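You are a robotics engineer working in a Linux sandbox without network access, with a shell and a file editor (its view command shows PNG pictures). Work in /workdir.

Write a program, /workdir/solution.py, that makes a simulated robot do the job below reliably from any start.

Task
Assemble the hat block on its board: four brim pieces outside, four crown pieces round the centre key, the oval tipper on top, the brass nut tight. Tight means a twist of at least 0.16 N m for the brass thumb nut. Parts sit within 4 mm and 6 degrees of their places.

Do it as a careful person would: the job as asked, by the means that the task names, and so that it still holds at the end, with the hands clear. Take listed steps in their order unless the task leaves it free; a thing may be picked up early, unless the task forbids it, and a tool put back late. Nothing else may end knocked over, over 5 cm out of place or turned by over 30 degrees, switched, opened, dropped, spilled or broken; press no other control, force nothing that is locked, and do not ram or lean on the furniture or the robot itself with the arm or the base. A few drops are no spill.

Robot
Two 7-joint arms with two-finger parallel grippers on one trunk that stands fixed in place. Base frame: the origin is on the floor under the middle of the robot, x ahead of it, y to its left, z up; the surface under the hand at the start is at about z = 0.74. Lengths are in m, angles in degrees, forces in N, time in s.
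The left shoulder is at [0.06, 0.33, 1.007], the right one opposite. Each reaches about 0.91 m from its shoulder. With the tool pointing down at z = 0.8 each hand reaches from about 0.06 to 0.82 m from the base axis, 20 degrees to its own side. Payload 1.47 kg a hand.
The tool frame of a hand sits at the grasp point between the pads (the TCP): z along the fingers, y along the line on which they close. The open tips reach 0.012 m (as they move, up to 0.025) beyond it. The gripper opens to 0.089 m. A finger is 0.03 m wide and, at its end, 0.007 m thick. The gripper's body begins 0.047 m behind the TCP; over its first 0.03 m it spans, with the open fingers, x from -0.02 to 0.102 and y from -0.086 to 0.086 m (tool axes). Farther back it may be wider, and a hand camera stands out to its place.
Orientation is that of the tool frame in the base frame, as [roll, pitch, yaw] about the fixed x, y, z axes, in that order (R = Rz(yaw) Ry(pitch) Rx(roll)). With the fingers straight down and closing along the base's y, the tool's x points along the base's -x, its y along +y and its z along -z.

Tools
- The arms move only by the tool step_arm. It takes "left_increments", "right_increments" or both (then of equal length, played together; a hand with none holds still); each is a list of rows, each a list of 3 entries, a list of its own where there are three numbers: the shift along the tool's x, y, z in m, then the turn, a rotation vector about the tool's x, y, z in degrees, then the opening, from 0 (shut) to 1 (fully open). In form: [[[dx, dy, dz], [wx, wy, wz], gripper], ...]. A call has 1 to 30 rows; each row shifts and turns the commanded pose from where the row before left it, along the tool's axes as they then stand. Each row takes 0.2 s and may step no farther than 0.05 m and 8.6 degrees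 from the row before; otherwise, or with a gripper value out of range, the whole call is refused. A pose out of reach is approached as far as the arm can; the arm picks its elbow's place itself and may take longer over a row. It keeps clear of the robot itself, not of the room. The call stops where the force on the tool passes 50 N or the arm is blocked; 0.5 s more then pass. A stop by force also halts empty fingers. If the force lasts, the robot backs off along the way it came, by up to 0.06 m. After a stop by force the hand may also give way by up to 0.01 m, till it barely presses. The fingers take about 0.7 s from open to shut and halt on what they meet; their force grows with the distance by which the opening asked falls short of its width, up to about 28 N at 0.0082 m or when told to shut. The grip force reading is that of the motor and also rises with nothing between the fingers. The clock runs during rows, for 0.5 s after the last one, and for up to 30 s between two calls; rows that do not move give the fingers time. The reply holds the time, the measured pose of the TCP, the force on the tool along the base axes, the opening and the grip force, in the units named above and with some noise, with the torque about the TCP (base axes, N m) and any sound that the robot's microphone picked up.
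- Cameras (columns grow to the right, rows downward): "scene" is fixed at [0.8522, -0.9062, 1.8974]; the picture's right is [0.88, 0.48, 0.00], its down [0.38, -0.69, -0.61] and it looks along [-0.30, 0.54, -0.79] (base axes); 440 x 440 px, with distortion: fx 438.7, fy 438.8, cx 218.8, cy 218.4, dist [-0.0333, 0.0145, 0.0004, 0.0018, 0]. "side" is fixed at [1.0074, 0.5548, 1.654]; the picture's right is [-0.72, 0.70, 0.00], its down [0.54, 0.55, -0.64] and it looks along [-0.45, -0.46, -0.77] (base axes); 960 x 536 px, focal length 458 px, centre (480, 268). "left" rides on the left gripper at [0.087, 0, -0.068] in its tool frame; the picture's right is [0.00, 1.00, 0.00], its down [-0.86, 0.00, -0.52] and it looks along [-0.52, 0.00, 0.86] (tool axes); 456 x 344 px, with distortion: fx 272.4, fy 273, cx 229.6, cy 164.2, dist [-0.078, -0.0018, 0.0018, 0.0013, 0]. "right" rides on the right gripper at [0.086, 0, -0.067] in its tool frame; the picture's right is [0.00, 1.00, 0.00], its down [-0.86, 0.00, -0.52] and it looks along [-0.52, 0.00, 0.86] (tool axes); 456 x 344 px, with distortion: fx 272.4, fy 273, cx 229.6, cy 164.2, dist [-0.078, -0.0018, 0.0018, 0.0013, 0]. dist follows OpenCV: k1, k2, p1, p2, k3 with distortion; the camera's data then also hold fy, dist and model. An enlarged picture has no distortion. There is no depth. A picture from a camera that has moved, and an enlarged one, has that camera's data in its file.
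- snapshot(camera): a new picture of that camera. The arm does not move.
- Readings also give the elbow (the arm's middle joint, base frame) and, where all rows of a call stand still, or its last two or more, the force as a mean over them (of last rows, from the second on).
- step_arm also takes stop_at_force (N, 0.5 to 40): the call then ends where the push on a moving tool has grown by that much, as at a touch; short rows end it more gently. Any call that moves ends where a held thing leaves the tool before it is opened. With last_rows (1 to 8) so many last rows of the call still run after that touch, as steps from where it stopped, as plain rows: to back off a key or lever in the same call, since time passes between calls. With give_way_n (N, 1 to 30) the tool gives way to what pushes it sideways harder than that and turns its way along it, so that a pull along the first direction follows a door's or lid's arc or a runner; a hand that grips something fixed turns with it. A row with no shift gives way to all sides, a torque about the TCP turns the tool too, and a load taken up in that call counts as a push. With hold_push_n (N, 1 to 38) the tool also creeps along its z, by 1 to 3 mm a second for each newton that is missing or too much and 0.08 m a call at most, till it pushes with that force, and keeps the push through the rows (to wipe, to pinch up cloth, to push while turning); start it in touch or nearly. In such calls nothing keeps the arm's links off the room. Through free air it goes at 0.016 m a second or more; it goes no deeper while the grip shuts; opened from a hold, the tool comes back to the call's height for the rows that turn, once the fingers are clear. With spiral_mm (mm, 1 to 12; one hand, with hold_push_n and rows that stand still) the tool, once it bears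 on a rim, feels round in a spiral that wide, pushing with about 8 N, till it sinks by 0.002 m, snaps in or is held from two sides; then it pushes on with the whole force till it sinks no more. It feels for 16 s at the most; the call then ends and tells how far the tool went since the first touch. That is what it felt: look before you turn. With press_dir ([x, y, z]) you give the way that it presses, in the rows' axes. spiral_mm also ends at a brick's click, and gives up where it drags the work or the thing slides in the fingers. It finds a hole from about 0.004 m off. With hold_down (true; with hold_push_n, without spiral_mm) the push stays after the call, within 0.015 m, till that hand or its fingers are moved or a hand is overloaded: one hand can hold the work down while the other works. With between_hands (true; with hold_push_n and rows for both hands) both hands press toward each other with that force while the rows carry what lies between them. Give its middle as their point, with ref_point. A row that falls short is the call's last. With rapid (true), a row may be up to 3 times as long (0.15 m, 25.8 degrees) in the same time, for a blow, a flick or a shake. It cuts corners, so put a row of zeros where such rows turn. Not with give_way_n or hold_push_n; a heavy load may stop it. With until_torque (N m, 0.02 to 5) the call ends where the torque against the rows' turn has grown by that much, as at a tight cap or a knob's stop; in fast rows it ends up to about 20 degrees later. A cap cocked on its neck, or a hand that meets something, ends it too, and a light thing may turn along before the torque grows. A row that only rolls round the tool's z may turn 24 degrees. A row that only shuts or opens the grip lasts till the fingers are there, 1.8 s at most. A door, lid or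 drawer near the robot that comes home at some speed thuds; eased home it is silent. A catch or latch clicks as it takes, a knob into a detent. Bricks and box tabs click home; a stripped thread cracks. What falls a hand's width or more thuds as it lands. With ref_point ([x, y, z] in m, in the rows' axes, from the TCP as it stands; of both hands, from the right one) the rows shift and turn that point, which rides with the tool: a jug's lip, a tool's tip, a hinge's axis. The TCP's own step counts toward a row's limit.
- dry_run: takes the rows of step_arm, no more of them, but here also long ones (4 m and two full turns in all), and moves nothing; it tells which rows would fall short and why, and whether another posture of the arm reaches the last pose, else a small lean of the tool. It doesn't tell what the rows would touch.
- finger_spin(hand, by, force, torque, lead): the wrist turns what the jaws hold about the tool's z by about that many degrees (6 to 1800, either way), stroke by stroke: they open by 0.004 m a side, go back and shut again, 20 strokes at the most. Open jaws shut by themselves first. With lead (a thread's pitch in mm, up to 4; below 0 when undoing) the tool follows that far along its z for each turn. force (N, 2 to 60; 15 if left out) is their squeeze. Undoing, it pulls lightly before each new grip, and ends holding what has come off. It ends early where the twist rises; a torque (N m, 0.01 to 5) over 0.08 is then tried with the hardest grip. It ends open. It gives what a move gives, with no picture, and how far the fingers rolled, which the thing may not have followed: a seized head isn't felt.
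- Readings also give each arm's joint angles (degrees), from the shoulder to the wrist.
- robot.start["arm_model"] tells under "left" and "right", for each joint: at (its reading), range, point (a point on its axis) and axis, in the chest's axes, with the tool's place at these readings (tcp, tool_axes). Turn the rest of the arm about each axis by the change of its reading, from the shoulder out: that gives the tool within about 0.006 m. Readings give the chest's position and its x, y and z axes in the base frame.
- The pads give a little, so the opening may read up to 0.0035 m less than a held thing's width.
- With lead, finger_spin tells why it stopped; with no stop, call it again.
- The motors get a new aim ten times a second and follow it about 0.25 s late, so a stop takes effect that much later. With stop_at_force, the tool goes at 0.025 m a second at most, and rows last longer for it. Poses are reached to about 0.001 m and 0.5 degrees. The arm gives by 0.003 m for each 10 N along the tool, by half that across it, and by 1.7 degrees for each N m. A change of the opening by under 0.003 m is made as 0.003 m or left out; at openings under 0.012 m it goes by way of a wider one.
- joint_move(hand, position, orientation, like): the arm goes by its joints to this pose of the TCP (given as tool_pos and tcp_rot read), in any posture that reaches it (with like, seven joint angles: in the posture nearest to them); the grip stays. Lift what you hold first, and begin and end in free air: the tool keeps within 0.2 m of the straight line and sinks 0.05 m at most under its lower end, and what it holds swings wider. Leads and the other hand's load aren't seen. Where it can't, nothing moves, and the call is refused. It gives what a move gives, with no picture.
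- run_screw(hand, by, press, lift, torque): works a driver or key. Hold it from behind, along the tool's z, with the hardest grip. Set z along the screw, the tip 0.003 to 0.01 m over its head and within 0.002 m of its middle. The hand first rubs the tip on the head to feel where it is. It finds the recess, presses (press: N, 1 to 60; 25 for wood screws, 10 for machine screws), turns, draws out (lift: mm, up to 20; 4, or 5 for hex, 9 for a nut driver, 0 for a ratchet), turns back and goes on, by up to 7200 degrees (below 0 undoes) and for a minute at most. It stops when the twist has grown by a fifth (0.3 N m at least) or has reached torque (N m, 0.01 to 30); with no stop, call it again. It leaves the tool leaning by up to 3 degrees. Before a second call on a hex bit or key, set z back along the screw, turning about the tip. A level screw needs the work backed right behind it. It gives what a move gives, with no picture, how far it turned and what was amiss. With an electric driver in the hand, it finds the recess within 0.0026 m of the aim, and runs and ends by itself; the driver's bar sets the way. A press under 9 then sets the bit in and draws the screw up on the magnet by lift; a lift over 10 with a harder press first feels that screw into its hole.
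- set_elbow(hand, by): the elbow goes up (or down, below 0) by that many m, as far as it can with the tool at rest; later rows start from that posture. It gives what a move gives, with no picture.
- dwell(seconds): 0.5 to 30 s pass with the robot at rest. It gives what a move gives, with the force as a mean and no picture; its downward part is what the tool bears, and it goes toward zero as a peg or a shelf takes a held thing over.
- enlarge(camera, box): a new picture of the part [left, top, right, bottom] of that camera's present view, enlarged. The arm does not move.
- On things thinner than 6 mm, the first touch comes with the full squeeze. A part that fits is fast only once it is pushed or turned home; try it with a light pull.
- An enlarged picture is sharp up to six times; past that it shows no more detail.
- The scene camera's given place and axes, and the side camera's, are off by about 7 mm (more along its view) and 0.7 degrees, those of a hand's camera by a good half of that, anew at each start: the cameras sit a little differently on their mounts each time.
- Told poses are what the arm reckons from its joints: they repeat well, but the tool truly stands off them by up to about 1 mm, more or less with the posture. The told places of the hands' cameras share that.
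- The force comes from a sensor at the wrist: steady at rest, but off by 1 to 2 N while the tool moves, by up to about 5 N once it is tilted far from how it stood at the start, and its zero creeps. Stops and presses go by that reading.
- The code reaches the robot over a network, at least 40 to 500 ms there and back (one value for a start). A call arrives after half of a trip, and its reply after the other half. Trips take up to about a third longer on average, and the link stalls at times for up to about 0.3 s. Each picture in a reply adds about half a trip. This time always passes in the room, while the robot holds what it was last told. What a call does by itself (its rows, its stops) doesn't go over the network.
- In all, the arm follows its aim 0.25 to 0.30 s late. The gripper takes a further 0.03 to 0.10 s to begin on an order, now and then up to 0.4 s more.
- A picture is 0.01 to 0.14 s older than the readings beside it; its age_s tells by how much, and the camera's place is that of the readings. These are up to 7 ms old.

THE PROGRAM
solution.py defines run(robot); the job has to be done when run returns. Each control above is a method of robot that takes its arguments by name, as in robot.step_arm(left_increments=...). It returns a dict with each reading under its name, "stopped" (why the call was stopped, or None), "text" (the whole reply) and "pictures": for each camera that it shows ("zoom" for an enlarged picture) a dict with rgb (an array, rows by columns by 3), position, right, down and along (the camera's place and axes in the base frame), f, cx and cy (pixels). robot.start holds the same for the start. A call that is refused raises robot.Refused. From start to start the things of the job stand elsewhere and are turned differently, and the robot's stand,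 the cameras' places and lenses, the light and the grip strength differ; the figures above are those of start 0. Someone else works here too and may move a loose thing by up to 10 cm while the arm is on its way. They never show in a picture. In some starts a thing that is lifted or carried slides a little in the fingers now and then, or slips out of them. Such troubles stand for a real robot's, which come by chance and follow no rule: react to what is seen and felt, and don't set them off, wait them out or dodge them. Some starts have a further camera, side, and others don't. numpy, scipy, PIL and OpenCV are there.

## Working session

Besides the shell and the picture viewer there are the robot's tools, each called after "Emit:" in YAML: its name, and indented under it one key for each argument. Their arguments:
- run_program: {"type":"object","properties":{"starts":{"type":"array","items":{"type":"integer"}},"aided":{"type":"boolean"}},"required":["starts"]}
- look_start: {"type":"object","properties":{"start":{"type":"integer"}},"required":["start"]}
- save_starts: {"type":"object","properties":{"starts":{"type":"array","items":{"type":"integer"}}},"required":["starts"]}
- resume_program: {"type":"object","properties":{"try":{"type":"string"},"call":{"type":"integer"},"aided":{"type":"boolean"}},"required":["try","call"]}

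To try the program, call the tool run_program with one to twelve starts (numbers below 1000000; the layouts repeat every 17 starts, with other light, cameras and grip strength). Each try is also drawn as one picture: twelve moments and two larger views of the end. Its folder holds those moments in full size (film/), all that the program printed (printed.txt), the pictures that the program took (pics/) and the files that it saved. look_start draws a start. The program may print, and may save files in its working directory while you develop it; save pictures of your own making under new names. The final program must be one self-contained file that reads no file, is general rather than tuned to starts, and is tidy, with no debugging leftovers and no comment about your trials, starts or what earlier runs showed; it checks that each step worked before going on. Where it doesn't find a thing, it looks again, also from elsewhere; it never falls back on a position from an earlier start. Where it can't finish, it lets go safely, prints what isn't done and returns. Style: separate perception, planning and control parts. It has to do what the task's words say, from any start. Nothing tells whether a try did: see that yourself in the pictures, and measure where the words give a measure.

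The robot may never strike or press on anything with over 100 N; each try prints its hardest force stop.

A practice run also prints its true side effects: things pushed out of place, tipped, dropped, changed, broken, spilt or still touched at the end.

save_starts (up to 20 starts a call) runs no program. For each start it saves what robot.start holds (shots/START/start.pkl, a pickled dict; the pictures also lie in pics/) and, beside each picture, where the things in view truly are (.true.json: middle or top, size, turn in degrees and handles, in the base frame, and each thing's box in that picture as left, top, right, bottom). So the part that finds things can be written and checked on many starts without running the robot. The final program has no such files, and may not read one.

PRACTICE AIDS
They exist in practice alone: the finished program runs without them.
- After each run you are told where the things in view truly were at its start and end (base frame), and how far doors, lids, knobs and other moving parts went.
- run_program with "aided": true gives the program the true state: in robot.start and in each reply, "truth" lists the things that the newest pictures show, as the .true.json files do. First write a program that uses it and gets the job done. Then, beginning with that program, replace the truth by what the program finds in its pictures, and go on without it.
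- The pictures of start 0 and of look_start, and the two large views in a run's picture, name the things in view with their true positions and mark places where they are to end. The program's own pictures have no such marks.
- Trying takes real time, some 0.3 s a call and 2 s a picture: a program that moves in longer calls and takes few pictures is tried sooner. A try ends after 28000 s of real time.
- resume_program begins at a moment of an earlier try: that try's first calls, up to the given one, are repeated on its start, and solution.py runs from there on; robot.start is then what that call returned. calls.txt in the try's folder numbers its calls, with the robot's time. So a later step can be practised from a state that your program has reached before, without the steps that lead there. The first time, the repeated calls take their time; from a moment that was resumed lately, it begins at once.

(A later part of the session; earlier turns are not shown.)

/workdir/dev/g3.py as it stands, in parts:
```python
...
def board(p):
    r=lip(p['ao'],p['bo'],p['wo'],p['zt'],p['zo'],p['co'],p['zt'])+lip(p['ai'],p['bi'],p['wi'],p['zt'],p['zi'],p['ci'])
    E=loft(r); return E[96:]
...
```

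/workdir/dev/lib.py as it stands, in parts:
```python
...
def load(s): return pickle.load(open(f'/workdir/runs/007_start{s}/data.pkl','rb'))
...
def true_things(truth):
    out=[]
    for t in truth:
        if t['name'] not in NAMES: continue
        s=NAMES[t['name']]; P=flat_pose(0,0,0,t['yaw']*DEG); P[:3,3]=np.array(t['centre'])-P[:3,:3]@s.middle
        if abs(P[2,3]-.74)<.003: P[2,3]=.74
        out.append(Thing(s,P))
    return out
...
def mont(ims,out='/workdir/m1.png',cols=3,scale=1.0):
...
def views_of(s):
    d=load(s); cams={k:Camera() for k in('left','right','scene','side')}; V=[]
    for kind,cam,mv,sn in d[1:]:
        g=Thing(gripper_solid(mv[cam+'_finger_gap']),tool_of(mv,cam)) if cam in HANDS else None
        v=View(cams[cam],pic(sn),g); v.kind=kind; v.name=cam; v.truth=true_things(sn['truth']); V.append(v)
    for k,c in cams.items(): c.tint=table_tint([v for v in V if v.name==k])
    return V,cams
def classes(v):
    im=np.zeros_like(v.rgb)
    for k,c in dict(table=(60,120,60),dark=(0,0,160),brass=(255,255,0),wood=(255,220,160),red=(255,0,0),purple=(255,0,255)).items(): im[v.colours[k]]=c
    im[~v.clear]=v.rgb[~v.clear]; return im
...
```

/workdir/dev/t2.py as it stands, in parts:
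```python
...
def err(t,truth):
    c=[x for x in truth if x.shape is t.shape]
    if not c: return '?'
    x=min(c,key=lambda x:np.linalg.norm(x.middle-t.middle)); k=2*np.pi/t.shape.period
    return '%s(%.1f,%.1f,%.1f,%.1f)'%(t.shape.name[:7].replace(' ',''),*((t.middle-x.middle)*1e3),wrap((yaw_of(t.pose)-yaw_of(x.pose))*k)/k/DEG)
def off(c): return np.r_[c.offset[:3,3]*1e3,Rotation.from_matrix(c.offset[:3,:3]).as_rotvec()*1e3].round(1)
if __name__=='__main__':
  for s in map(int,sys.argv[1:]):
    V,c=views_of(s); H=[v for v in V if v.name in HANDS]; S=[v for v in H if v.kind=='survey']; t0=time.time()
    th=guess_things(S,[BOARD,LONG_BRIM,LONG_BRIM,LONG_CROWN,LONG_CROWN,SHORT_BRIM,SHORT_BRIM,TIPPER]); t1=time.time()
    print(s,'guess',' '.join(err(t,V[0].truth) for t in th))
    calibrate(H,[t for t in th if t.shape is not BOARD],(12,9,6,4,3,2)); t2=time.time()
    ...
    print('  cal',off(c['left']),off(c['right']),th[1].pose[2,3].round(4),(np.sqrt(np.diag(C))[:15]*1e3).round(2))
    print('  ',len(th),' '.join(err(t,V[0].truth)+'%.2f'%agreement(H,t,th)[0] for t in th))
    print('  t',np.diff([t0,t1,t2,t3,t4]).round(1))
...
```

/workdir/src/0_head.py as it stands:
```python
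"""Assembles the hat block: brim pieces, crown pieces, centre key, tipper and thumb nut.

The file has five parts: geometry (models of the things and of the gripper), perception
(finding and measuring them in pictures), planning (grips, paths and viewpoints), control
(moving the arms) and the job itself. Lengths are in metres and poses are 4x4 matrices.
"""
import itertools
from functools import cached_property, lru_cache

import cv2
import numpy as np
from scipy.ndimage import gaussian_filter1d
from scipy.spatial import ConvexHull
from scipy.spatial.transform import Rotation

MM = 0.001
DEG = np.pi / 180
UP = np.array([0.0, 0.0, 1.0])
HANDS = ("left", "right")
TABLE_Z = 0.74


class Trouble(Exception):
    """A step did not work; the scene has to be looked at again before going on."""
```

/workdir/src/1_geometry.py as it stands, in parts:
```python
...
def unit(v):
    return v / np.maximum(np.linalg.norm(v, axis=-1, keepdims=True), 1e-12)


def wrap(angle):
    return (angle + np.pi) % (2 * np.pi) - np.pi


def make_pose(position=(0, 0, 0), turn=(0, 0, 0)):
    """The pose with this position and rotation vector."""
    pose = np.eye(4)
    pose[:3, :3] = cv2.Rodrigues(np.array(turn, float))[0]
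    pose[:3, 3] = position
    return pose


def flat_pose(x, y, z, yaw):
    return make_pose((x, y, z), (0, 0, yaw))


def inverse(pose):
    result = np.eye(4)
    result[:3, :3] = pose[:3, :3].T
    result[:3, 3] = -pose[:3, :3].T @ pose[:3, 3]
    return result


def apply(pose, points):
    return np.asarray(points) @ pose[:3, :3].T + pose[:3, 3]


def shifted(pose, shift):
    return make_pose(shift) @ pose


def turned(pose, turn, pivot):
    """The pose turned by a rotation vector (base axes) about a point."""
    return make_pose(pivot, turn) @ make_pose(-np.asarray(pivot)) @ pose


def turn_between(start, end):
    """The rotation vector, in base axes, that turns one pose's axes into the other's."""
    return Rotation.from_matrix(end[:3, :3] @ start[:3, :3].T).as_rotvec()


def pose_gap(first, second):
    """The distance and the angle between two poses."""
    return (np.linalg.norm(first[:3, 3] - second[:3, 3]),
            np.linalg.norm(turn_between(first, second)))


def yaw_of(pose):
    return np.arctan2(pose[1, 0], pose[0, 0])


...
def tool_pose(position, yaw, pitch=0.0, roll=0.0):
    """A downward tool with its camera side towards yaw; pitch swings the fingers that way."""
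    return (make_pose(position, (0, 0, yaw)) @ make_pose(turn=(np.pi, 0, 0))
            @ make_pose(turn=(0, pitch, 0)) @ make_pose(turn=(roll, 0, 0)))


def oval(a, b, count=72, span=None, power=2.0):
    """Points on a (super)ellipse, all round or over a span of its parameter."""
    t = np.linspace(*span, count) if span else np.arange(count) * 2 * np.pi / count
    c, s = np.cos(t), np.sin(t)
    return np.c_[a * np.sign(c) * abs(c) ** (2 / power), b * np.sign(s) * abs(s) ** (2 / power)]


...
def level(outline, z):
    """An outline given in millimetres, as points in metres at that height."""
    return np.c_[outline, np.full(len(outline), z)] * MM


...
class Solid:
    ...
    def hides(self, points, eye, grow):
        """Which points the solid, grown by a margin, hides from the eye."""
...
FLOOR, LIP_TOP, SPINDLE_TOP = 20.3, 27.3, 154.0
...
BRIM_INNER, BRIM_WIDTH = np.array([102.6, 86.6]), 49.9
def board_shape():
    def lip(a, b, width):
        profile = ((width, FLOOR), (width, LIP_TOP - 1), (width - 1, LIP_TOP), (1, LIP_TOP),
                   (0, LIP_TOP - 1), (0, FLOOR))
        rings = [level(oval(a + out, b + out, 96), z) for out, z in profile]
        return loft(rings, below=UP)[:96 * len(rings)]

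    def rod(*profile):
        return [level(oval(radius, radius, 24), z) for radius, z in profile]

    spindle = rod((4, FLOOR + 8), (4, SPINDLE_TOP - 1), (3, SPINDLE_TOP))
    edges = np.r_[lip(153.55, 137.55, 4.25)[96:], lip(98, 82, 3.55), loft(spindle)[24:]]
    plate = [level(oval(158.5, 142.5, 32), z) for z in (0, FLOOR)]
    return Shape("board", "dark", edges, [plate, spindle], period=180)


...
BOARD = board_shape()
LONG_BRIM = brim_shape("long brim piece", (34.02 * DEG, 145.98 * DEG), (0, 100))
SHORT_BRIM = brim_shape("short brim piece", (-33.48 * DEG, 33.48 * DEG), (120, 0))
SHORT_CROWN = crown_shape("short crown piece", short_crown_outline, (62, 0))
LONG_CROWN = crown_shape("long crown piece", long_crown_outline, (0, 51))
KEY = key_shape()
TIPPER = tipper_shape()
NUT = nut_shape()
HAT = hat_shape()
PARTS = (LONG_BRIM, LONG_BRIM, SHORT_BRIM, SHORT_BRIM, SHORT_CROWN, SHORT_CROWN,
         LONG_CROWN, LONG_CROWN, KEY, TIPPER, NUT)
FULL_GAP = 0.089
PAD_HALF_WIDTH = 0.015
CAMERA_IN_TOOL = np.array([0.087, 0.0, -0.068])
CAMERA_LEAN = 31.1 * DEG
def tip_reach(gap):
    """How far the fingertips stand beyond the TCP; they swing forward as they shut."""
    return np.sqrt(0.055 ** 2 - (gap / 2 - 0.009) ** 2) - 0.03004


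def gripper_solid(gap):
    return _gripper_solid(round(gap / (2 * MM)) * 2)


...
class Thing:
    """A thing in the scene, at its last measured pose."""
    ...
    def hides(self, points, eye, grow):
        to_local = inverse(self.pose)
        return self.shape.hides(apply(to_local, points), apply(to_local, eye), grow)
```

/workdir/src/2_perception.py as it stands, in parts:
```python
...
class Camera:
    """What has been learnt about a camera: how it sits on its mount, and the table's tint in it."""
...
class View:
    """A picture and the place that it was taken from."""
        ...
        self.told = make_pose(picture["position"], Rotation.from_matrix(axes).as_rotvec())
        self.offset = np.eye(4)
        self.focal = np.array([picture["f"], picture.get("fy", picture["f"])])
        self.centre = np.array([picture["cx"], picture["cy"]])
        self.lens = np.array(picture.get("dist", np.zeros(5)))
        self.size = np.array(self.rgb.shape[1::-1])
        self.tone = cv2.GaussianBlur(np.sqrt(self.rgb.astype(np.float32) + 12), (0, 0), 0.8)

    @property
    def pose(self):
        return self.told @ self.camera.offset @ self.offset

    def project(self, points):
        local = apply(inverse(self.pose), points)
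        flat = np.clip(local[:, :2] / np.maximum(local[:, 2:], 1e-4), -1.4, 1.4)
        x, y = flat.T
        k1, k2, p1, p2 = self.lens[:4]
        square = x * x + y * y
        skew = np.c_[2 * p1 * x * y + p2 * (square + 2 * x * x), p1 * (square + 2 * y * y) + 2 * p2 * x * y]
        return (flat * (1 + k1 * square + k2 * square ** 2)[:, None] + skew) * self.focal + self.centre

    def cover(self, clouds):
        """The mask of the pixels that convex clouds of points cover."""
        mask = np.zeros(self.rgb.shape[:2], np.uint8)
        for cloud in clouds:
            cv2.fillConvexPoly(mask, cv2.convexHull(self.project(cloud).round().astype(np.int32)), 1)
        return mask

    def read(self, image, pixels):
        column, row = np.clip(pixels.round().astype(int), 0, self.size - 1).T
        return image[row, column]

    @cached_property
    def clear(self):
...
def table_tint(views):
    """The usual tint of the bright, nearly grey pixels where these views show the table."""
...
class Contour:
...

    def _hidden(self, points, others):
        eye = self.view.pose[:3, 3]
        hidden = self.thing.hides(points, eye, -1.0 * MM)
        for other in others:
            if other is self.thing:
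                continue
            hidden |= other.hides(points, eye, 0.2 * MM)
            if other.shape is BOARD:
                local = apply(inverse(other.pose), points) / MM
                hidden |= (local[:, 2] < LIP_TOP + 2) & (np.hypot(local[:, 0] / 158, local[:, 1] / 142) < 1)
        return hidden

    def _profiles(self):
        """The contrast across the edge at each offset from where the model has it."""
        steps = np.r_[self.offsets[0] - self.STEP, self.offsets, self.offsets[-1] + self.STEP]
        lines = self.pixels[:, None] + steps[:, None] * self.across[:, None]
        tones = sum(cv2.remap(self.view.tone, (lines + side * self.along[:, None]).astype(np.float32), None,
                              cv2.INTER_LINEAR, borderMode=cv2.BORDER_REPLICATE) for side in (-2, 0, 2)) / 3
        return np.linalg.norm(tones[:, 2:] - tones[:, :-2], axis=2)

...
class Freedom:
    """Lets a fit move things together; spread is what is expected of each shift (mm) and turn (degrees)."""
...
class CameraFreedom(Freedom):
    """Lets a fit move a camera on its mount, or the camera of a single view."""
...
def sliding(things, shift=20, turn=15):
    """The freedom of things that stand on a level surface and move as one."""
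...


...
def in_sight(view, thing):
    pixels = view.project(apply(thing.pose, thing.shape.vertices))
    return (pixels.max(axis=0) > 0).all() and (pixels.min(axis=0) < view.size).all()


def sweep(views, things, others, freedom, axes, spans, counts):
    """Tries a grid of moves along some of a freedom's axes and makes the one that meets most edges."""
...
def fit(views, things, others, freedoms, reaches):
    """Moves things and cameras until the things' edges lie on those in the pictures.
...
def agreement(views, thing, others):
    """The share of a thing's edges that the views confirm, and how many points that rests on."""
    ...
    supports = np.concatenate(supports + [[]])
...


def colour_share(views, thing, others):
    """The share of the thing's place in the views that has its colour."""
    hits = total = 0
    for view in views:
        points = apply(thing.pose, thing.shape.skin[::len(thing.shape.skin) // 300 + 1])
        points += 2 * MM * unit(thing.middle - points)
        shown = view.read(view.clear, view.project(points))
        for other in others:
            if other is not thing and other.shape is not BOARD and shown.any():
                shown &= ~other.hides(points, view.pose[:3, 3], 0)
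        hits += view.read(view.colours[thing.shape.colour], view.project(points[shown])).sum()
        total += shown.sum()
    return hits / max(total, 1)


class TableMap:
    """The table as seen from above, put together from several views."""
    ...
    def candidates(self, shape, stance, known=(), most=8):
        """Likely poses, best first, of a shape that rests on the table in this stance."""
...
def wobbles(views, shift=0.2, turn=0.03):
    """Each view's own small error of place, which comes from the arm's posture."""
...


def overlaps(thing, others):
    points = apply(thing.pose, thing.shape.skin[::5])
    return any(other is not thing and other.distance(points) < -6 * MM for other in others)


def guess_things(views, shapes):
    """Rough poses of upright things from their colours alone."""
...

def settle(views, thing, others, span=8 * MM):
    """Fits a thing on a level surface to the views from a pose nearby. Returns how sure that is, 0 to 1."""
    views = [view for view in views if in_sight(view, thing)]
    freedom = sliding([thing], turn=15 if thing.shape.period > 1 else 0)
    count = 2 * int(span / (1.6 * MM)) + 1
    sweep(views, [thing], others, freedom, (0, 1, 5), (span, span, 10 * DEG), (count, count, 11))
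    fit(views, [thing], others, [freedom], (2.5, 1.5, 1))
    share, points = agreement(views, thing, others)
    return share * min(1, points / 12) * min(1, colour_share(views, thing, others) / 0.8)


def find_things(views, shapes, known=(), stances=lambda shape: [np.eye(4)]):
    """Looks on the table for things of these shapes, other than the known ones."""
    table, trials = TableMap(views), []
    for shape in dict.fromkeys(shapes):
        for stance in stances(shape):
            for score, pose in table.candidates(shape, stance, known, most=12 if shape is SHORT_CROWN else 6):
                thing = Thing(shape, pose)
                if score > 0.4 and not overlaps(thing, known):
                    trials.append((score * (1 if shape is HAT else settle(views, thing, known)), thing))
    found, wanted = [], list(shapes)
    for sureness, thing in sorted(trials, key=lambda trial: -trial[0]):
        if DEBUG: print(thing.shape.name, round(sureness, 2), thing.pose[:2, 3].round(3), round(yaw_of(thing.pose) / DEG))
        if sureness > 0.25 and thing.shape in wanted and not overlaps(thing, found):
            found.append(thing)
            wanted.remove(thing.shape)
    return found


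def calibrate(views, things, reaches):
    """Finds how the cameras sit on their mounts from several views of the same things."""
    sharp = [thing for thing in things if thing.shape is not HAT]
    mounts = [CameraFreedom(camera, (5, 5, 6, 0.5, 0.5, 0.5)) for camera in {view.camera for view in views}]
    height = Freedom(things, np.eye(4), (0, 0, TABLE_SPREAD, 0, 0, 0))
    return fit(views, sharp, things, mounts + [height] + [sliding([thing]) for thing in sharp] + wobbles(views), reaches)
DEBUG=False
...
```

View /workdir/m1.png

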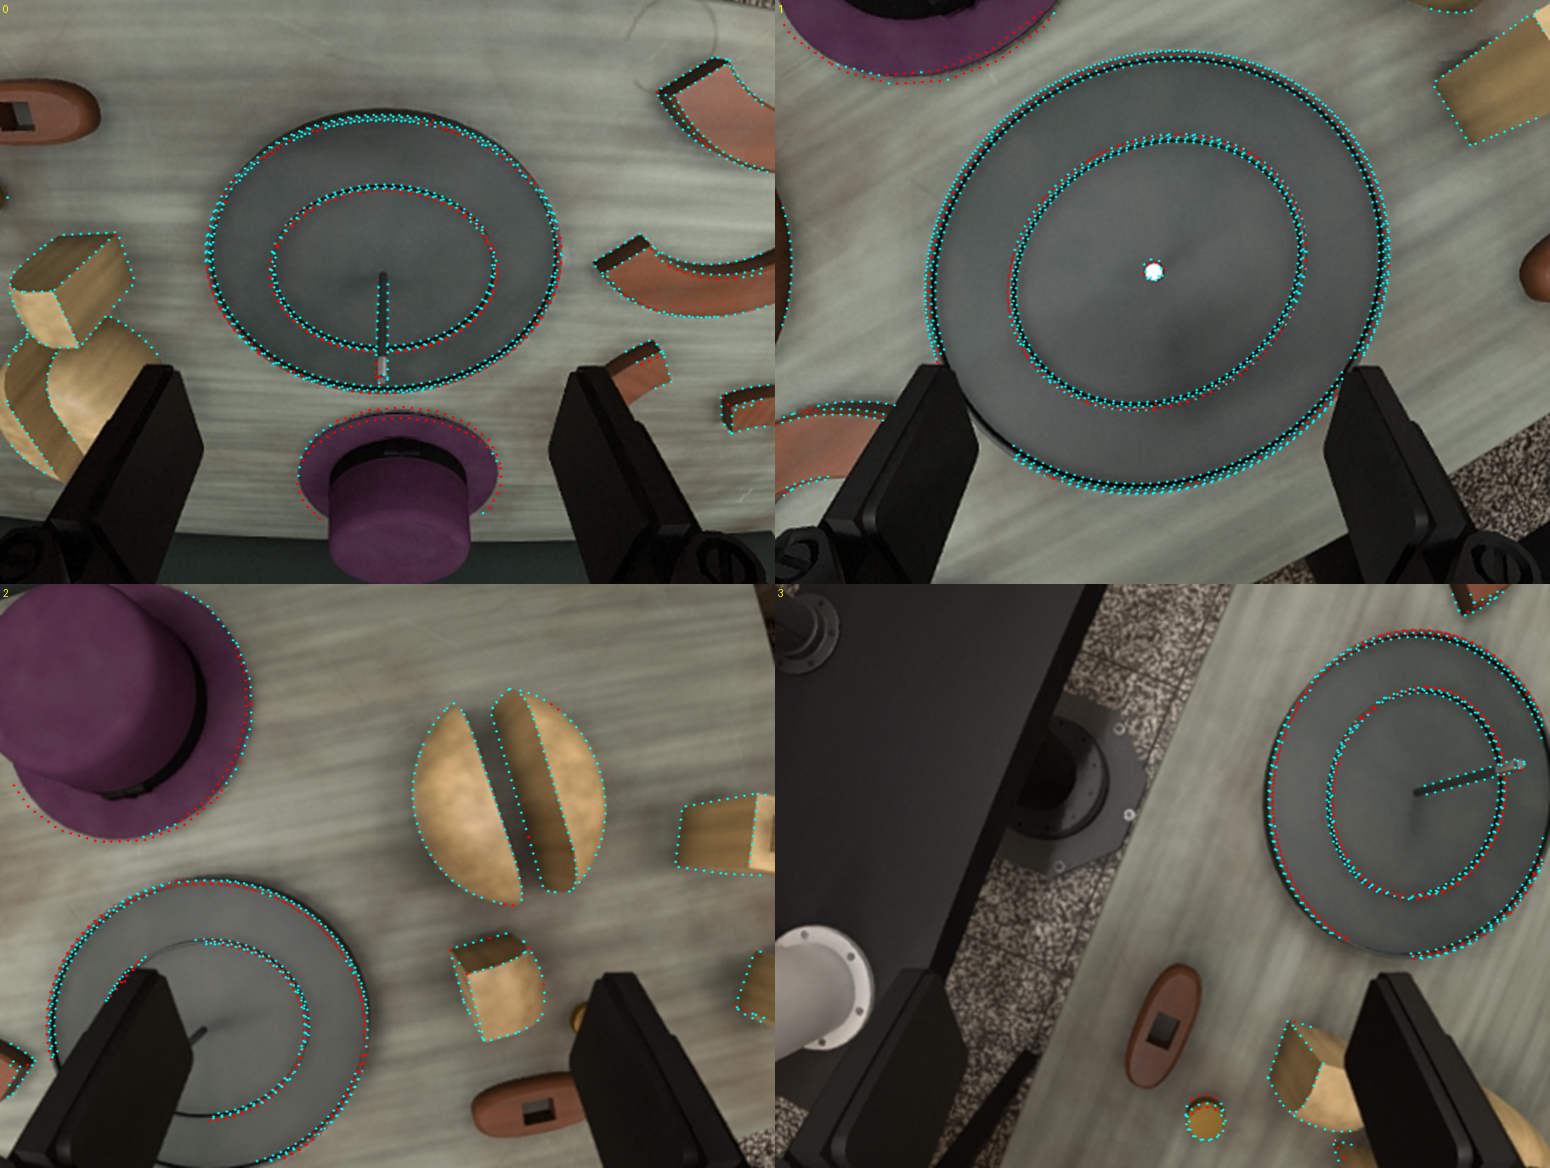

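```bash
cd /workdir && python3 - <<'EOF'
s=open('src/2_perception.py').read()
old=s[s.index('def find_things('):s.index('def calibrate(')]
new='''SEARCH_ORDER = ((BOARD, HAT, LONG_BRIM, LONG_CROWN), (SHORT_BRIM, SHORT_CROWN, KEY), (TIPPER, NUT))


def find_things(views, shapes, known=(), stances=lambda shape: [np.eye(4)]):
    """Looks on the table for things of these shapes, large ones first, other than the known ones."""
    table, wanted, found = TableMap(views), list(shapes), []
    for group in SEARCH_ORDER:
        others, trials = [*known, *found], []
        for shape, stance in ((shape, stance) for shape in group if shape in wanted for stance in stances(shape)):
            for score, pose in table.candidates(shape, stance, others, most=14 if shape is SHORT_CROWN else 7):
                thing = Thing(shape, pose)
                if score > 0.4 and not overlaps(thing, others):
                    trials.append((score * (1 if shape is HAT else settle(views, thing, others)), thing))
        for sureness, thing in sorted(trials, key=lambda trial: -trial[0]):
            if sureness > 0.25 and thing.shape in wanted and not overlaps(thing, found):
                found.append(thing)
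                wanted.remove(thing.shape)
                thing.sure = sureness
            elif DEBUG and not overlaps(thing, found): print('   free', thing.shape.name, round(sureness, 2), thing.pose[:2, 3].round(3))
            elif DEBUG and sureness > .4: print('   lost', thing.shape.name, round(sureness, 2), thing.pose[:2, 3].round(3), round(yaw_of(thing.pose) / DEG))
    return found


'''
s=s.replace(old,new)
open('src/2_perception.py','w').write(s)
s=open('dev/t2.py').read()
s=s.replace(",SHORT_BRIM,TIPPER]",",SHORT_BRIM]").replace("+'%.2f'%agreement(H,t,th)[0]","+'%.2f'%t.sure").replace("if __name__","DEBUG=len(sys.argv)<4\nif __name__").replace("print(s,'guess',' '.join(err(t,V[0].truth) for t in th))","print(s)")
open('dev/t2.py','w').write(s)
EOF
export OMP_NUM_THREADS=1 OPENBLAS_NUM_THREADS=1; (python3 dev/t2.py 0 1 2 5 6 > /tmp/a.txt &  python3 dev/t2.py 8 10 11 13 37 > /tmp/b.txt; wait); cat /tmp/a.txt /tmp/b.txt | cut -c1-520 | grep -v '^ 0\.4'; python3 dev/t2.py 5 | grep -E 'free|lost'
```

```text
0
  cal [ 0.8 -4.   5.7  7.9  3.3 -2.7] [  0.2  -0.8 -11.4  10.    0.   -0.3] 0.7398
  cal [ 1.  -3.4  5.7  9.   2.9 -2.6] [  0.1  -0.6 -11.5  10.1   0.5  -0.6] 0.7396 [0.27 0.33 0.46 0.71 0.58 0.46 0.27 0.32 0.46 0.68 0.58 0.48 0.   0.
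   13 ?0.79 longbr(-0.5,1.3,-0.4,-0.2)0.74 longbr(-0.4,1.3,-0.4,-0.1)0.64 longcr(-0.5,1.2,-0.4,0.7)0.64 longcr(0.4,0.9,-0.4,-0.1)0.61 board(-0.3,1.2,-0.4,0.1)0.40 centre(-0.2,1.1,-0.4,0.0)0.74 shortb(-0.4,1.7,-0.4,-0.1)0.70 shortb(-0.5,1.8,-0.4,-0.1)0.64 shortc(-0.0,1.5,-0.4,0.5)0.57 shortc(0.3,0.9,-0.4,0.7)0.56 thumbn(-0.5,0.9,-0.4,-0.5)0.52 tipper(0.1,1.3,-0.4,0.6)0.43
  t [3.2 0.5 7.1 1.3]
1
  cal [ 4.6  1.7  1.8 -3.7  2.4 -1.1] [ 3.5 -1.1 11.7 -4.  -2.9 -2.1] 0.74
  cal [ 3.7  1.3  2.8 -5.   3.8 -0.6] [ 2.9 -0.6 11.8 -3.3 -1.6 -3.5] 0.7398 [0.22 0.3  0.45 0.67 0.5  0.43 0.23 0.31 0.45 0.66 0.51 0.47 0.   0.
   13 ?0.77 longbr(2.5,-0.7,-0.2,0.0)0.75 longbr(2.5,-1.2,-0.2,0.0)0.67 longcr(1.3,-1.4,-0.2,0.2)0.57 longcr(0.9,-0.4,-0.2,-0.6)0.56 board(1.5,-0.7,-0.2,-0.2)0.41 shortb(3.0,-1.5,-0.2,0.5)0.72 shortb(2.6,-0.8,-0.2,0.2)0.66 shortc(0.8,0.1,-0.2,0.0)0.63 shortc(1.1,-0.1,-0.2,-0.2)0.61 centre(0.3,-0.5,-0.2,0.1)0.45 thumbn(1.0,-0.5,-0.2,3.8)0.57 tipper(0.8,-0.6,-0.2,0.3)0.46
  t [3.2 0.5 6.6 1.2]
2
  cal [ 2.   0.8  4.6 -2.1  1.4  4.8] [ 1.7 -4.4 -0.1 -1.1 -3.2  6. ] 0.7408
  cal [ 2.   0.9  5.9 -1.7  1.6  4.5] [ 1.5 -3.9  1.2 -0.  -2.6  6.9] 0.7394 [0.26 0.32 0.45 0.69 0.59 0.46 0.27 0.32 0.45 0.7  0.58 0.5  0.   0.
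   13 ?0.88 longbr(0.3,0.7,-0.6,0.6)0.77 longcr(0.6,0.2,-0.6,-0.4)0.70 longbr(0.3,-0.0,-0.6,0.3)0.62 longcr(1.0,0.6,-0.6,-0.5)0.59 board(0.7,0.5,-0.6,-0.4)0.40 centre(1.2,-0.3,-0.6,0.3)0.78 shortc(1.1,0.4,-0.6,0.4)0.72 shortc(0.7,-0.4,-0.6,0.0)0.63 shortb(1.6,0.5,-0.6,0.2)0.62 shortb(1.1,1.0,-0.6,0.3)0.61 thumbn(1.7,0.3,-0.6,-2.3)0.55 tipper(1.5,-0.4,-0.6,-0.2)0.49
  t [2.8 0.5 6.3 1.1]
5
  cal [1.6 1.3 0.7 7.3 2.9 5.1] [-0.8  1.5 10.   2.5  4.   3.3] 0.7406
  cal [2.  1.3 0.2 6.8 2.1 5.6] [-0.5  2.1  9.1  3.5  4.3  2. ] 0.741 [0.24 0.28 0.45 0.6  0.54 0.47 0.22 0.27 0.45 0.6  0.51 0.44 0.   0.
   13 ?0.92 longbr(-1.4,1.3,1.0,-0.0)0.78 longbr(-1.4,1.1,1.0,0.1)0.65 longcr(-0.7,2.6,1.0,0.6)0.61 longcr(-1.2,2.7,1.0,-0.3)0.61 board(-1.9,1.9,1.0,0.3)0.43 shortb(-2.0,0.7,1.0,0.6)0.72 centre(-0.6,2.2,1.0,0.5)0.63 shortb(-2.5,2.1,1.0,-0.3)0.63 shortc(-1.3,2.4,1.0,0.1)0.57 shortc(-1.4,2.6,1.0,0.5)0.55 thumbn(-1.3,2.1,1.0,2.9)0.51 tipper(-0.5,1.8,1.0,0.5)0.43
  t [2.6 0.5 5.9 1.2]
6
  cal [ 2.5 -0.1  5.3  6.8  5.   4.1] [ 1.4 -1.2 -3.6 -2.4  8.5  7. ] 0.7408
  cal [ 2.3 -0.5  5.9  6.   5.1  3.9] [ 1.5 -0.9 -3.2 -1.4  8.4  5.8] 0.7403 [0.29 0.34 0.45 0.71 0.66 0.45 0.25 0.31 0.45 0.67 0.55 0.44 0.   0.
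   13 ?0.80 longbr(-0.5,0.9,0.3,-0.2)0.69 longcr(-1.0,1.5,0.3,0.2)0.66 longbr(-0.6,0.3,0.3,-0.4)0.61 longcr(-1.4,1.4,0.3,0.3)0.60 board(-0.9,0.5,0.3,-0.1)0.44 shortb(-1.2,-0.3,0.3,-0.5)0.76 centre(-0.8,0.7,0.3,-0.1)0.71 shortc(-0.8,2.0,0.3,0.1)0.69 shortc(-1.5,1.0,0.3,0.1)0.62 shortb(0.4,0.3,0.3,0.3)0.62 thumbn(-1.7,1.6,0.3,3.7)0.59 tipper(-1.1,0.9,0.3,-0.1)0.44
  t [2.6 0.5 5.7 1.1]
8
  cal [ 3.4 -3.6 -0.8 -0.6  0.7  6.7] [ 4.5  5.  -1.3 -4.1 -4.9  1. ] 0.74
  cal [ 3.  -3.3 -0.7 -0.2  1.3  6.4] [ 4.3  4.9 -0.7 -4.4 -4.6  1.4] 0.7395 [0.26 0.34 0.53 0.73 0.54 0.45 0.26 0.32 0.53 0.68 0.55 0.5  0.   0.
 0.53]
   13 ?0.76 longbr(-0.8,-0.1,-0.5,0.6)0.72 longcr(-0.3,0.0,-0.5,0.0)0.62 longcr(-0.2,-0.1,-0.5,0.5)0.62 longbr(-0.3,-0.1,-0.5,0.1)0.62 board(-0.7,-0.5,-0.5,-0.3)0.41 shortc(-0.7,-0.4,-0.5,-0.1)0.71 shortb(-0.1,-0.0,-0.5,-0.0)0.70 centre(-0.1,0.4,-0.5,0.1)0.68 shortc(-0.1,-0.6,-0.5,0.1)0.68 shortb(-1.3,-0.6,-0.5,-0.4)0.62 thumbn(-0.7,0.2,-0.5,-4.4)0.55 tipper(-0.5,-0.2,-0.5,-0.3)0.47
  t [3.2 0.5 7.1 1.2]
10
  cal [-1.3 -1.4  8.5 -4.7 -4.6  0.9] [ 2.7  3.2  0.3 -3.   8.1 -5.4] 0.7396
  cal [-1.2 -1.8  9.6 -5.9 -4.7  0.8] [ 2.4  3.2  1.3 -3.1  8.5 -5.1] 0.739 [0.24 0.32 0.44 0.67 0.55 0.46 0.24 0.32 0.45 0.68 0.54 0.49 0.   0.
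   13 ?0.87 longbr(-1.0,0.7,-1.0,0.6)0.82 longbr(-1.1,1.2,-1.0,0.3)0.75 longcr(-1.3,1.0,-1.0,0.1)0.71 longcr(-0.3,1.3,-1.0,0.5)0.59 board(-1.0,1.1,-1.0,-0.2)0.41 shortb(-1.2,0.3,-1.0,-0.1)0.72 shortb(-0.6,0.8,-1.0,-0.3)0.70 shortc(-0.3,0.7,-1.0,0.3)0.69 centre(-0.8,0.9,-1.0,0.1)0.67 shortc(-1.1,1.3,-1.0,-0.3)0.59 thumbn(-0.8,0.8,-1.0,-3.1)0.55 tipper(-0.4,0.9,-1.0,0.0)0.46
  t [2.9 0.5 6.5 1.3]
11
  cal [ 3.8  0.9 -3.9  2.3 -1.4 -0.4] [  1.5  -0.5   0.1  -4.7   2.2 -10.5] 0.7395
  cal [ 4.   0.6 -4.2  1.2 -1.8 -1. ] [  1.8  -1.2   0.3  -6.2   1.5 -10.1] 0.7395 [0.29 0.34 0.48 0.72 0.62 0.45 0.28 0.33 0.49 0.71 0.58 0.49 0.   0.
   13 ?0.89 longcr(-0.9,-0.7,-0.5,0.2)0.70 longbr(-1.6,-0.7,-0.5,0.6)0.69 longbr(-1.0,-0.4,-0.5,-0.3)0.64 longcr(-0.3,-0.6,-0.5,0.1)0.61 board(-0.3,-0.1,-0.5,2.0)0.27 shortc(-0.5,-1.1,-0.5,-0.2)0.71 shortc(-0.7,-0.9,-0.5,-0.3)0.70 shortb(-1.1,-1.5,-0.5,-0.1)0.68 centre(-0.7,-0.2,-0.5,0.1)0.68 shortb(-0.9,-0.9,-0.5,0.6)0.67 thumbn(-0.3,-0.5,-0.5,5.0)0.62 tipper(-0.5,-0.9,-0.5,-0.3)0.45
  t [2.9 0.6 6.3 1.2]
13
  cal [-4.8  2.5 -1.2  4.3 -4.  -1.3] [ 4.8  2.4  0.2 -4.2  0.7 -5.6] 0.7392
  cal [-4.7  3.3 -1.2  5.4 -4.3 -1.4] [ 4.6  3.   0.1 -3.   0.9 -6.2] 0.7392 [0.29 0.35 0.45 0.73 0.64 0.49 0.25 0.29 0.45 0.63 0.54 0.47 0.   0.
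   12 ?0.81 longcr(-0.8,-1.2,-0.8,-0.2)0.67 longbr(-0.2,-0.7,-0.8,0.4)0.61 longcr(-0.6,-0.2,-0.8,0.0)0.59 longbr(0.2,-0.9,-0.8,0.3)0.58 board(-0.1,-0.9,-0.8,-0.1)0.42 shortb(-0.9,0.3,-0.8,-0.2)0.69 shortb(0.3,-1.4,-0.8,-0.2)0.65 centre(-0.6,-0.4,-0.8,-0.1)0.62 shortc(-0.1,-0.8,-0.8,-0.3)0.62 thumbn(1.0,-1.0,-0.8,-0.5)0.47 tipper(0.1,-1.0,-0.8,-0.4)0.47
  t [2.6 0.5 5.8 1. ]
37
  cal [1.  5.3 3.1 6.2 2.7 3.8] [-4.2 -0.2  2.5  3.9 -1.4 -3.1] 0.7394
  cal [0.7 6.2 2.9 7.8 3.5 3.9] [-3.8  0.2  2.8  4.2 -2.2 -3.8] 0.7392 [0.28 0.31 0.45 0.65 0.63 0.47 0.3  0.36 0.45 0.76 0.69 0.49 0.   0.
   13 ?0.84 longcr(-1.3,0.5,-0.8,-0.5)0.63 longbr(-1.2,0.9,-0.8,0.1)0.62 longcr(-0.8,0.3,-0.8,-0.3)0.57 longbr(-1.2,0.6,-0.8,-0.3)0.56 board(-0.4,0.3,-0.8,0.2)0.40 centre(-0.7,0.5,-0.8,-0.3)0.65 shortc(-0.5,0.9,-0.8,-0.4)0.64 shortb(0.4,1.1,-0.8,0.1)0.61 shortb(-0.7,0.5,-0.8,0.1)0.60 shortc(-0.6,0.8,-0.8,-0.3)0.59 thumbn(0.0,1.2,-0.8,3.9)0.52 tipper(-0.1,0.1,-0.8,-0.0)0.43
  t [2.6 0.4 5.9 1.1]
   lost long brim piece 0.48 [0.356 0.497] -69
   lost long brim piece 0.41 [0.358 0.41 ] -108
   free long brim piece 0.08 [ 0.181 -0.681]
   free board 0.06 [0.088 0.13 ]
   free board 0.06 [0.081 0.133]
   free board 0.05 [ 0.088 -0.104]
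   free board 0.04 [ 0.089 -0.065]
   lost short crown piece 0.44 [ 0.388 -0.339] -20
   lost short crown piece 0.42 [ 0.386 -0.339] 158
   lost short crown piece 0.4 [ 0.444 -0.066] -19
   free short brim piece 0.22 [ 0.322 -0.111]
   free short brim piece 0.2 [ 0.311 -0.09 ]
   free short brim piece 0.17 [ 0.13  -0.648]
   free tipper 0.17 [ 0.16  -0.601]
   free tipper 0.15 [ 0.933 -0.629]
   free tipper 0.14 [ 0.124 -0.664]
   free tipper 0.13 [ 0.23  -0.604]
   free tipper 0.06 [ 0.163 -0.71 ]
   free tipper 0.01 [ 0.374 -0.745]
```

```bash
cd /workdir && export OMP_NUM_THREADS=1 OPENBLAS_NUM_THREADS=1; python3 dev/t2.py 13 | grep -E 'free short c|lost|free c'; cat > dev/t3.py <<'EOF'
exec(open('/workdir/dev/lib.py').read())
V,c=views_of(13); S=[v for v in V if v.kind=='survey']
mont([S[k].rgb for k in (4,5,6,7)]+[classes(S[k]) for k in (4,5,6,7)],cols=4,scale=.8)
EOF
python3 dev/t3.py
```

```text
   lost short crown piece 0.49 [ 0.558 -0.542] -50
   lost short crown piece 0.45 [ 0.557 -0.539] 131
   lost centre key 0.43 [ 0.365 -0.374] -1
   free short crown piece 0.22 [0.598 0.726]
   free short crown piece 0.21 [0.593 0.71 ]
   free centre key 0.19 [0.596 0.726]
   free short crown piece 0.19 [0.584 0.726]
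   free short crown piece 0.19 [0.589 0.731]
   free centre key 0.16 [0.628 0.729]
   free short crown piece 0.14 [0.64  0.726]
   free short crown piece 0.12 [0.646 0.734]
   free centre key 0.09 [0.575 0.723]
```

View /workdir/m1.png

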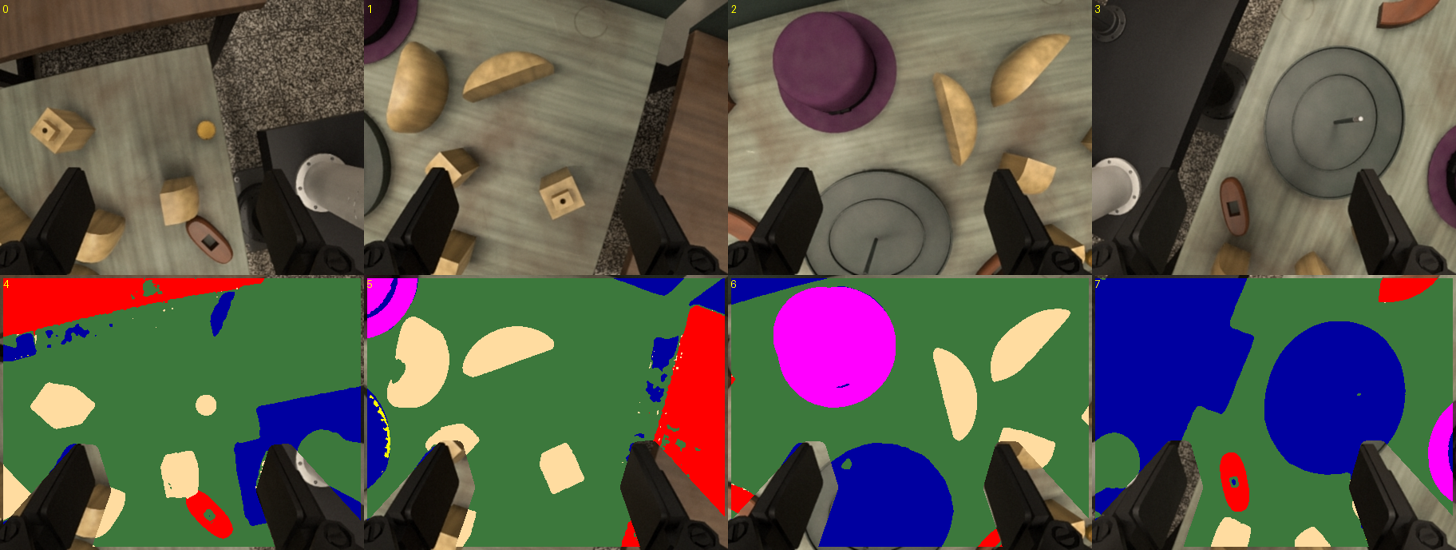

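```bash
cd /workdir && python3 - <<'EOF'
import pickle,numpy as np
st=pickle.load(open('shots/0/start.pkl','rb'))
for j in st['arm_model']['left']['joints'] if 'joints' in st['arm_model']['left'] else st['arm_model']['left']: print(j)
print(st['arm_model']['left'].keys())
EOF
```

```text
at
range
point
axis
slides
tcp
tool_axes
dict_keys(['at', 'range', 'point', 'axis', 'slides', 'tcp', 'tool_axes'])
```

```bash
cd /workdir && python3 - <<'EOF'
import pickle,numpy as np
st=pickle.load(open('shots/0/start.pkl','rb'))
print(st['arm_model']['left']['range'],st['arm_model']['right']['range'])
s=open('src/1_geometry.py').read()
s=s.replace("plate = [level(oval(158.5, 142.5, 32), z) for z in (0, FLOOR)]","plate = [level(oval(159, 143, 32), z) for z in (0, LIP_TOP)]")
s=s.replace('''def oval(a, b,''','''def split_turn(pose):
    """A downward tool's yaw, and the rotation vector (tool axes) that tilts it from upright."""
    axis = np.cross(-UP, pose[:3, 2])
    tilt = make_pose(turn=unit(axis) * np.arctan2(np.linalg.norm(axis), -pose[2, 2]))
    upright = inverse(tilt) @ pose
    return yaw_of(upright), upright[:3, :3].T @ turn_between(np.eye(4), tilt)


def oval(a, b,''')
s=s.replace('''    @property
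    def middle(self):
        return apply(self.pose, self.shape.middle)
''','''    @property
    def middle(self):
        return apply(self.pose, self.shape.middle)

    @property
    def corners(self):
        return apply(self.pose, self.shape.vertices)

    @property
    def skin(self):
        return apply(self.pose, self.shape.skin)

    def offset_from(self, pose):
        """How far the thing's middle is from where that pose would have it, and how far it is turned."""
        turns = np.arange(0, 2 * np.pi - 0.01, self.shape.period)
        angle = min(pose_gap(self.pose, pose @ flat_pose(0, 0, 0, turn))[1] for turn in turns)
        return np.linalg.norm(self.middle - apply(pose, self.shape.middle)), angle
''')
open('src/1_geometry.py','w').write(s)

s=open('src/2_perception.py').read()
old=s[s.index('    def _hidden(self'):s.index('    def _profiles')]
new='''    def _hidden(self, points, others):
        eye = self.view.pose[:3, 3]
        hidden = np.zeros(len(points), bool) if self.thing.shape is BOARD else self.thing.hides(points, eye, -MM)
        for other in others:
            if other is not self.thing:
                hidden |= other.hides(points, eye, 0.2 * MM)
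        return hidden

'''
s=s.replace(old,new)
s=s.replace("view.project(apply(thing.pose, thing.shape.vertices))","view.project(thing.corners)")
s=s.replace("apply(thing.pose, thing.shape.skin[::5])","thing.skin[::5]")
s=s.replace("apply(thing.pose, thing.shape.skin[::len(thing.shape.skin) // 300 + 1])","thing.skin[::len(thing.shape.skin) // 300 + 1]")
s=s[:s.index('def settle(')]+'''def sureness(views, thing, others):
    """How well the views bear out a thing's pose, 0 to 1; None where they hardly show its place."""
    share, points = agreement(views, thing, others)
    if points < 12:
        return None
    return share * min(1, colour_share(views, thing, others) / (0.5 if thing.shape is BOARD else 0.75))


def settle(views, group, others, span=8 * MM, turn=10 * DEG):
    """Fits things that stand on a level surface, as one body, to the views from a pose nearby."""
    freedom = sliding(group, turn=15 if group[0].shape.period > 1 else 0)
    count = 2 * int(span / (1.6 * MM)) + 1
    sweep(views, group, others, freedom, (0, 1, 5), (span, span, turn), (count, count, 11))
    fit(views, group, others, [freedom], (2.5, 1.5, 1))


SEARCH_ORDER = ((BOARD, HAT, LONG_BRIM, LONG_CROWN), (SHORT_BRIM, SHORT_CROWN, KEY), (TIPPER, NUT))


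def find_things(views, shapes, known=(), stances=lambda shape: [np.eye(4)]):
    """Looks on the table for things of these shapes, large ones first, other than the known ones."""
    table, wanted, found = TableMap(views), list(shapes), []
    for group in SEARCH_ORDER:
        others, trials = [*known, *found], []
        for shape, stance in ((shape, stance) for shape in group if shape in wanted for stance in stances(shape)):
            for score, pose in table.candidates(shape, stance, others, most=14 if shape is SHORT_CROWN else 7):
                thing = Thing(shape, pose)
                if score > 0.4 and not overlaps(thing, others):
                    if shape is not HAT:
                        settle(views, [thing], others)
                        score *= sureness(views, thing, others) or 0
                    trials.append((score, thing))
        for score, thing in sorted(trials, key=lambda trial: -trial[0]):
            enough = 0.2 if thing.shape is BOARD else 0.3
            if score > enough and thing.shape in wanted and not overlaps(thing, found):
                found.append(thing)
                wanted.remove(thing.shape)
    return found


def calibrate(views, things, reaches):
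    """Finds how the cameras sit on their mounts from several views of the same things."""
    sharp = [thing for thing in things if thing.shape is not HAT]
    mounts = [CameraFreedom(camera, (5, 5, 6, 0.5, 0.5, 0.5)) for camera in {view.camera for view in views}]
    fit(views, sharp, things, mounts + [sliding([thing]) for thing in sharp] + wobbles(views), reaches)


def measure_held(views, held, tool, others):
    """Fits a thing between the pads, where it may have slid or swung. Returns how sure that is."""
    start, best = held.pose, (0.0, held.pose)
    for swing in (0, 14, -14, 28, -28, 42, -42):
        held.pose = turned(start, tool[:3, 1] * swing * DEG, tool[:3, 3])
        freedom = Freedom([held], tool, (5, 1, 5, 3, 8, 3))
        if swing == 0:
            fit(views, [held], others, [freedom], (3, 2, 1.2, 0.8))
            best = (sureness(views, held, others) or 0, held.pose)
        if best[0] < HELD_SURE:
            sweep(views, [held], others, freedom, (0, 2, 4), (15 * MM, 15 * MM, 8 * DEG), (21, 21, 17))
            fit(views, [held], others, [freedom], (3, 2, 1.2, 0.8))
            best = max(best, (sureness(views, held, others) or 0, held.pose), key=lambda trial: trial[0])
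        if best[0] >= HELD_SURE:
            break
    held.pose = best[1]
    return best[0]


HELD_SURE = 0.55


class Scene:
    """What is known of the things: the board with the parts on it, the loose parts and the hat."""

    def __init__(self):
        self.board, self.mounted, self.loose, self.bystanders = None, [], [], []
        self.haunts = []

    @property
    def assembly(self):
        return [self.board, *self.mounted] if self.board else []

    @property
    def things(self):
        return self.assembly + self.loose + self.bystanders

    def missing(self, held=()):
        shapes = [BOARD, HAT, *PARTS]
        for thing in (*self.things, *held):
            shapes.remove(thing.shape)
        return shapes

    def add(self, things):
        for thing in things:
            if thing.shape is BOARD:
                self.board = thing
            else:
                (self.bystanders if thing.shape is HAT else self.loose).append(thing)
            self.haunts.append(thing.corners[:, :2])

    def seats(self, shape):
        """The poses at which a part of this shape belongs on the board."""
        turns = np.arange(0, 2 * np.pi, np.pi / 4 if shape is NUT else np.pi)
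        return [self.board.pose @ flat_pose(0, 0, 0, turn) @ make_pose(shape.seat) for turn in turns]

    def free_seats(self, shape):
        taken = [thing for thing in self.mounted if thing.shape is shape]
        return [seat for seat in self.seats(shape) if all(thing.offset_from(seat)[0] > 0.03 for thing in taken)]

    def move_assembly(self, pose):
        change = pose @ inverse(self.board.pose)
        for thing in self.assembly:
            thing.pose = change @ thing.pose

    def assembly_sureness(self, views, held=()):
        marks = [agreement(views, thing, [*self.things, *held]) for thing in self.assembly]
        points = sum(count for _, count in marks)
        return sum(share * count for share, count in marks) / points if points > 30 else None

    def measure_assembly(self, views, held=(), span=5 * MM):
        """Fits the board and the parts on it to the views. Returns whether they are where expected."""
        before, others = self.board.pose, [*self.things, *held]
        self.move_assembly(flat_pose(*before[:2, 3], TABLE_Z, yaw_of(before)))
        settle(views, self.assembly, others, span, turn=span / 0.15)
        together = Freedom(self.assembly, self.board.pose, (5, 5, 0.5, 0.05, 0.05, 3))
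        singly = [sliding([thing], 0.4, 0.3) for thing in self.mounted]
        fit(views, self.assembly, others, [together, *singly], (1.5, 1, 0.8))
        confirmed = (self.assembly_sureness(views, held) or 0) > 0.38
        if not confirmed:
            self.move_assembly(before)
        return confirmed

    def measure_loose(self, views, thing, held=()):
        """Fits a loose part to the views. Returns whether it is there, or None if they don't tell."""
        before, others = thing.pose, [*self.things, *held]
        settle(views, [thing], others)
        sure = sureness(views, thing, others)
        if sure is None or sure < 0.45:
            thing.pose = before
        return None if sure is None else sure >= 0.45

    def refind_assembly(self, views, held=()):
        """Looks for the board, with what is on it, anywhere in the views."""
        before = self.board.pose
        for _, pose in TableMap(views).candidates(BOARD, np.eye(4), held, most=4):
            turn = wrap(2 * (yaw_of(pose) - yaw_of(before))) / 2
            for yaw in (0, turn, turn - 10 * DEG, turn + 10 * DEG):
                self.move_assembly(flat_pose(*pose[:3, 3], yaw_of(before) + yaw))
                if self.measure_assembly(views, held, span=12 * MM):
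                    return True
        self.move_assembly(before)
        return False

    def update(self, views, held=()):
        """Brings all that the views show up to date. Returns whether the board's place is known."""
        board_known = self.board is None or self.assembly_sureness(views, held) is None
        board_known = board_known or self.measure_assembly(views, held) or self.refind_assembly(views, held)
        self.loose = [thing for thing in self.loose if self.measure_loose(views, thing, held) is not False]
        self.add(find_things(views, self.missing(held), [*self.things, *held]))
        return board_known and self.board is not None
'''
open('src/2_perception.py','w').write(s)
EOF
cat > src/3_planning.py <<'EOF'


# ======================================================================================
# Planning
# ======================================================================================

SHOULDERS = {"left": np.array([0.06, 0.33, 1.007]), "right": np.array([0.06, -0.33, 1.007])}
SIDES = {"left": 1, "right": -1}
UPPER_ARM, FOREARM, WRIST_OFFSET, TOOL_LENGTH = 0.2977, 0.3512, 0.076, 0.247
ARM_FOLDED = 0.15
TWIST_LIMIT = 150 * DEG
TRAVEL_Z = TABLE_Z + 0.18


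def heading_of(hand, point):
    x, y = point[:2] - SHOULDERS[hand][:2]
    return np.arctan2(y, x)


def wrist_span(hand, pose):
    """The vector from the shoulder to the wrist, and how far the last joint is twisted."""
    axis = pose[:3, 2]
    flange = pose[:3, 3] - TOOL_LENGTH * axis - SHOULDERS[hand]
    out = flange - 0.15 * UP
    out = unit(out - (out @ axis) * axis)
    twist = np.arctan2(np.cross(pose[:3, 0], out) @ axis, out @ pose[:3, 0])
    return flange - WRIST_OFFSET * out, twist


def reach_to_spare(hand, pose):
    """How far a tool pose lies within the arm's reach; negative where it is out of it."""
    span, twist = wrist_span(hand, pose)
    if abs(twist) > TWIST_LIMIT:
        return -1.0
    return min(UPPER_ARM + FOREARM - np.linalg.norm(span), np.linalg.norm(span[:2]) - ARM_FOLDED + 0.04)


def pulled_in(hand, pose, spare=0.012):
    """The pose, moved level towards or away from the shoulder as far as it takes to be in reach."""
    for _ in range(4):
        span = wrist_span(hand, pose)[0]
        longest = np.sqrt(max((UPPER_ARM + FOREARM - spare) ** 2 - span[2] ** 2, 0.04))
        length = np.linalg.norm(span[:2])
        pose = shifted(pose, unit(span * (1, 1, 0)) * (np.clip(length, ARM_FOLDED - 0.035, longest) - length))
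    return pose


def posture(hand, pose):
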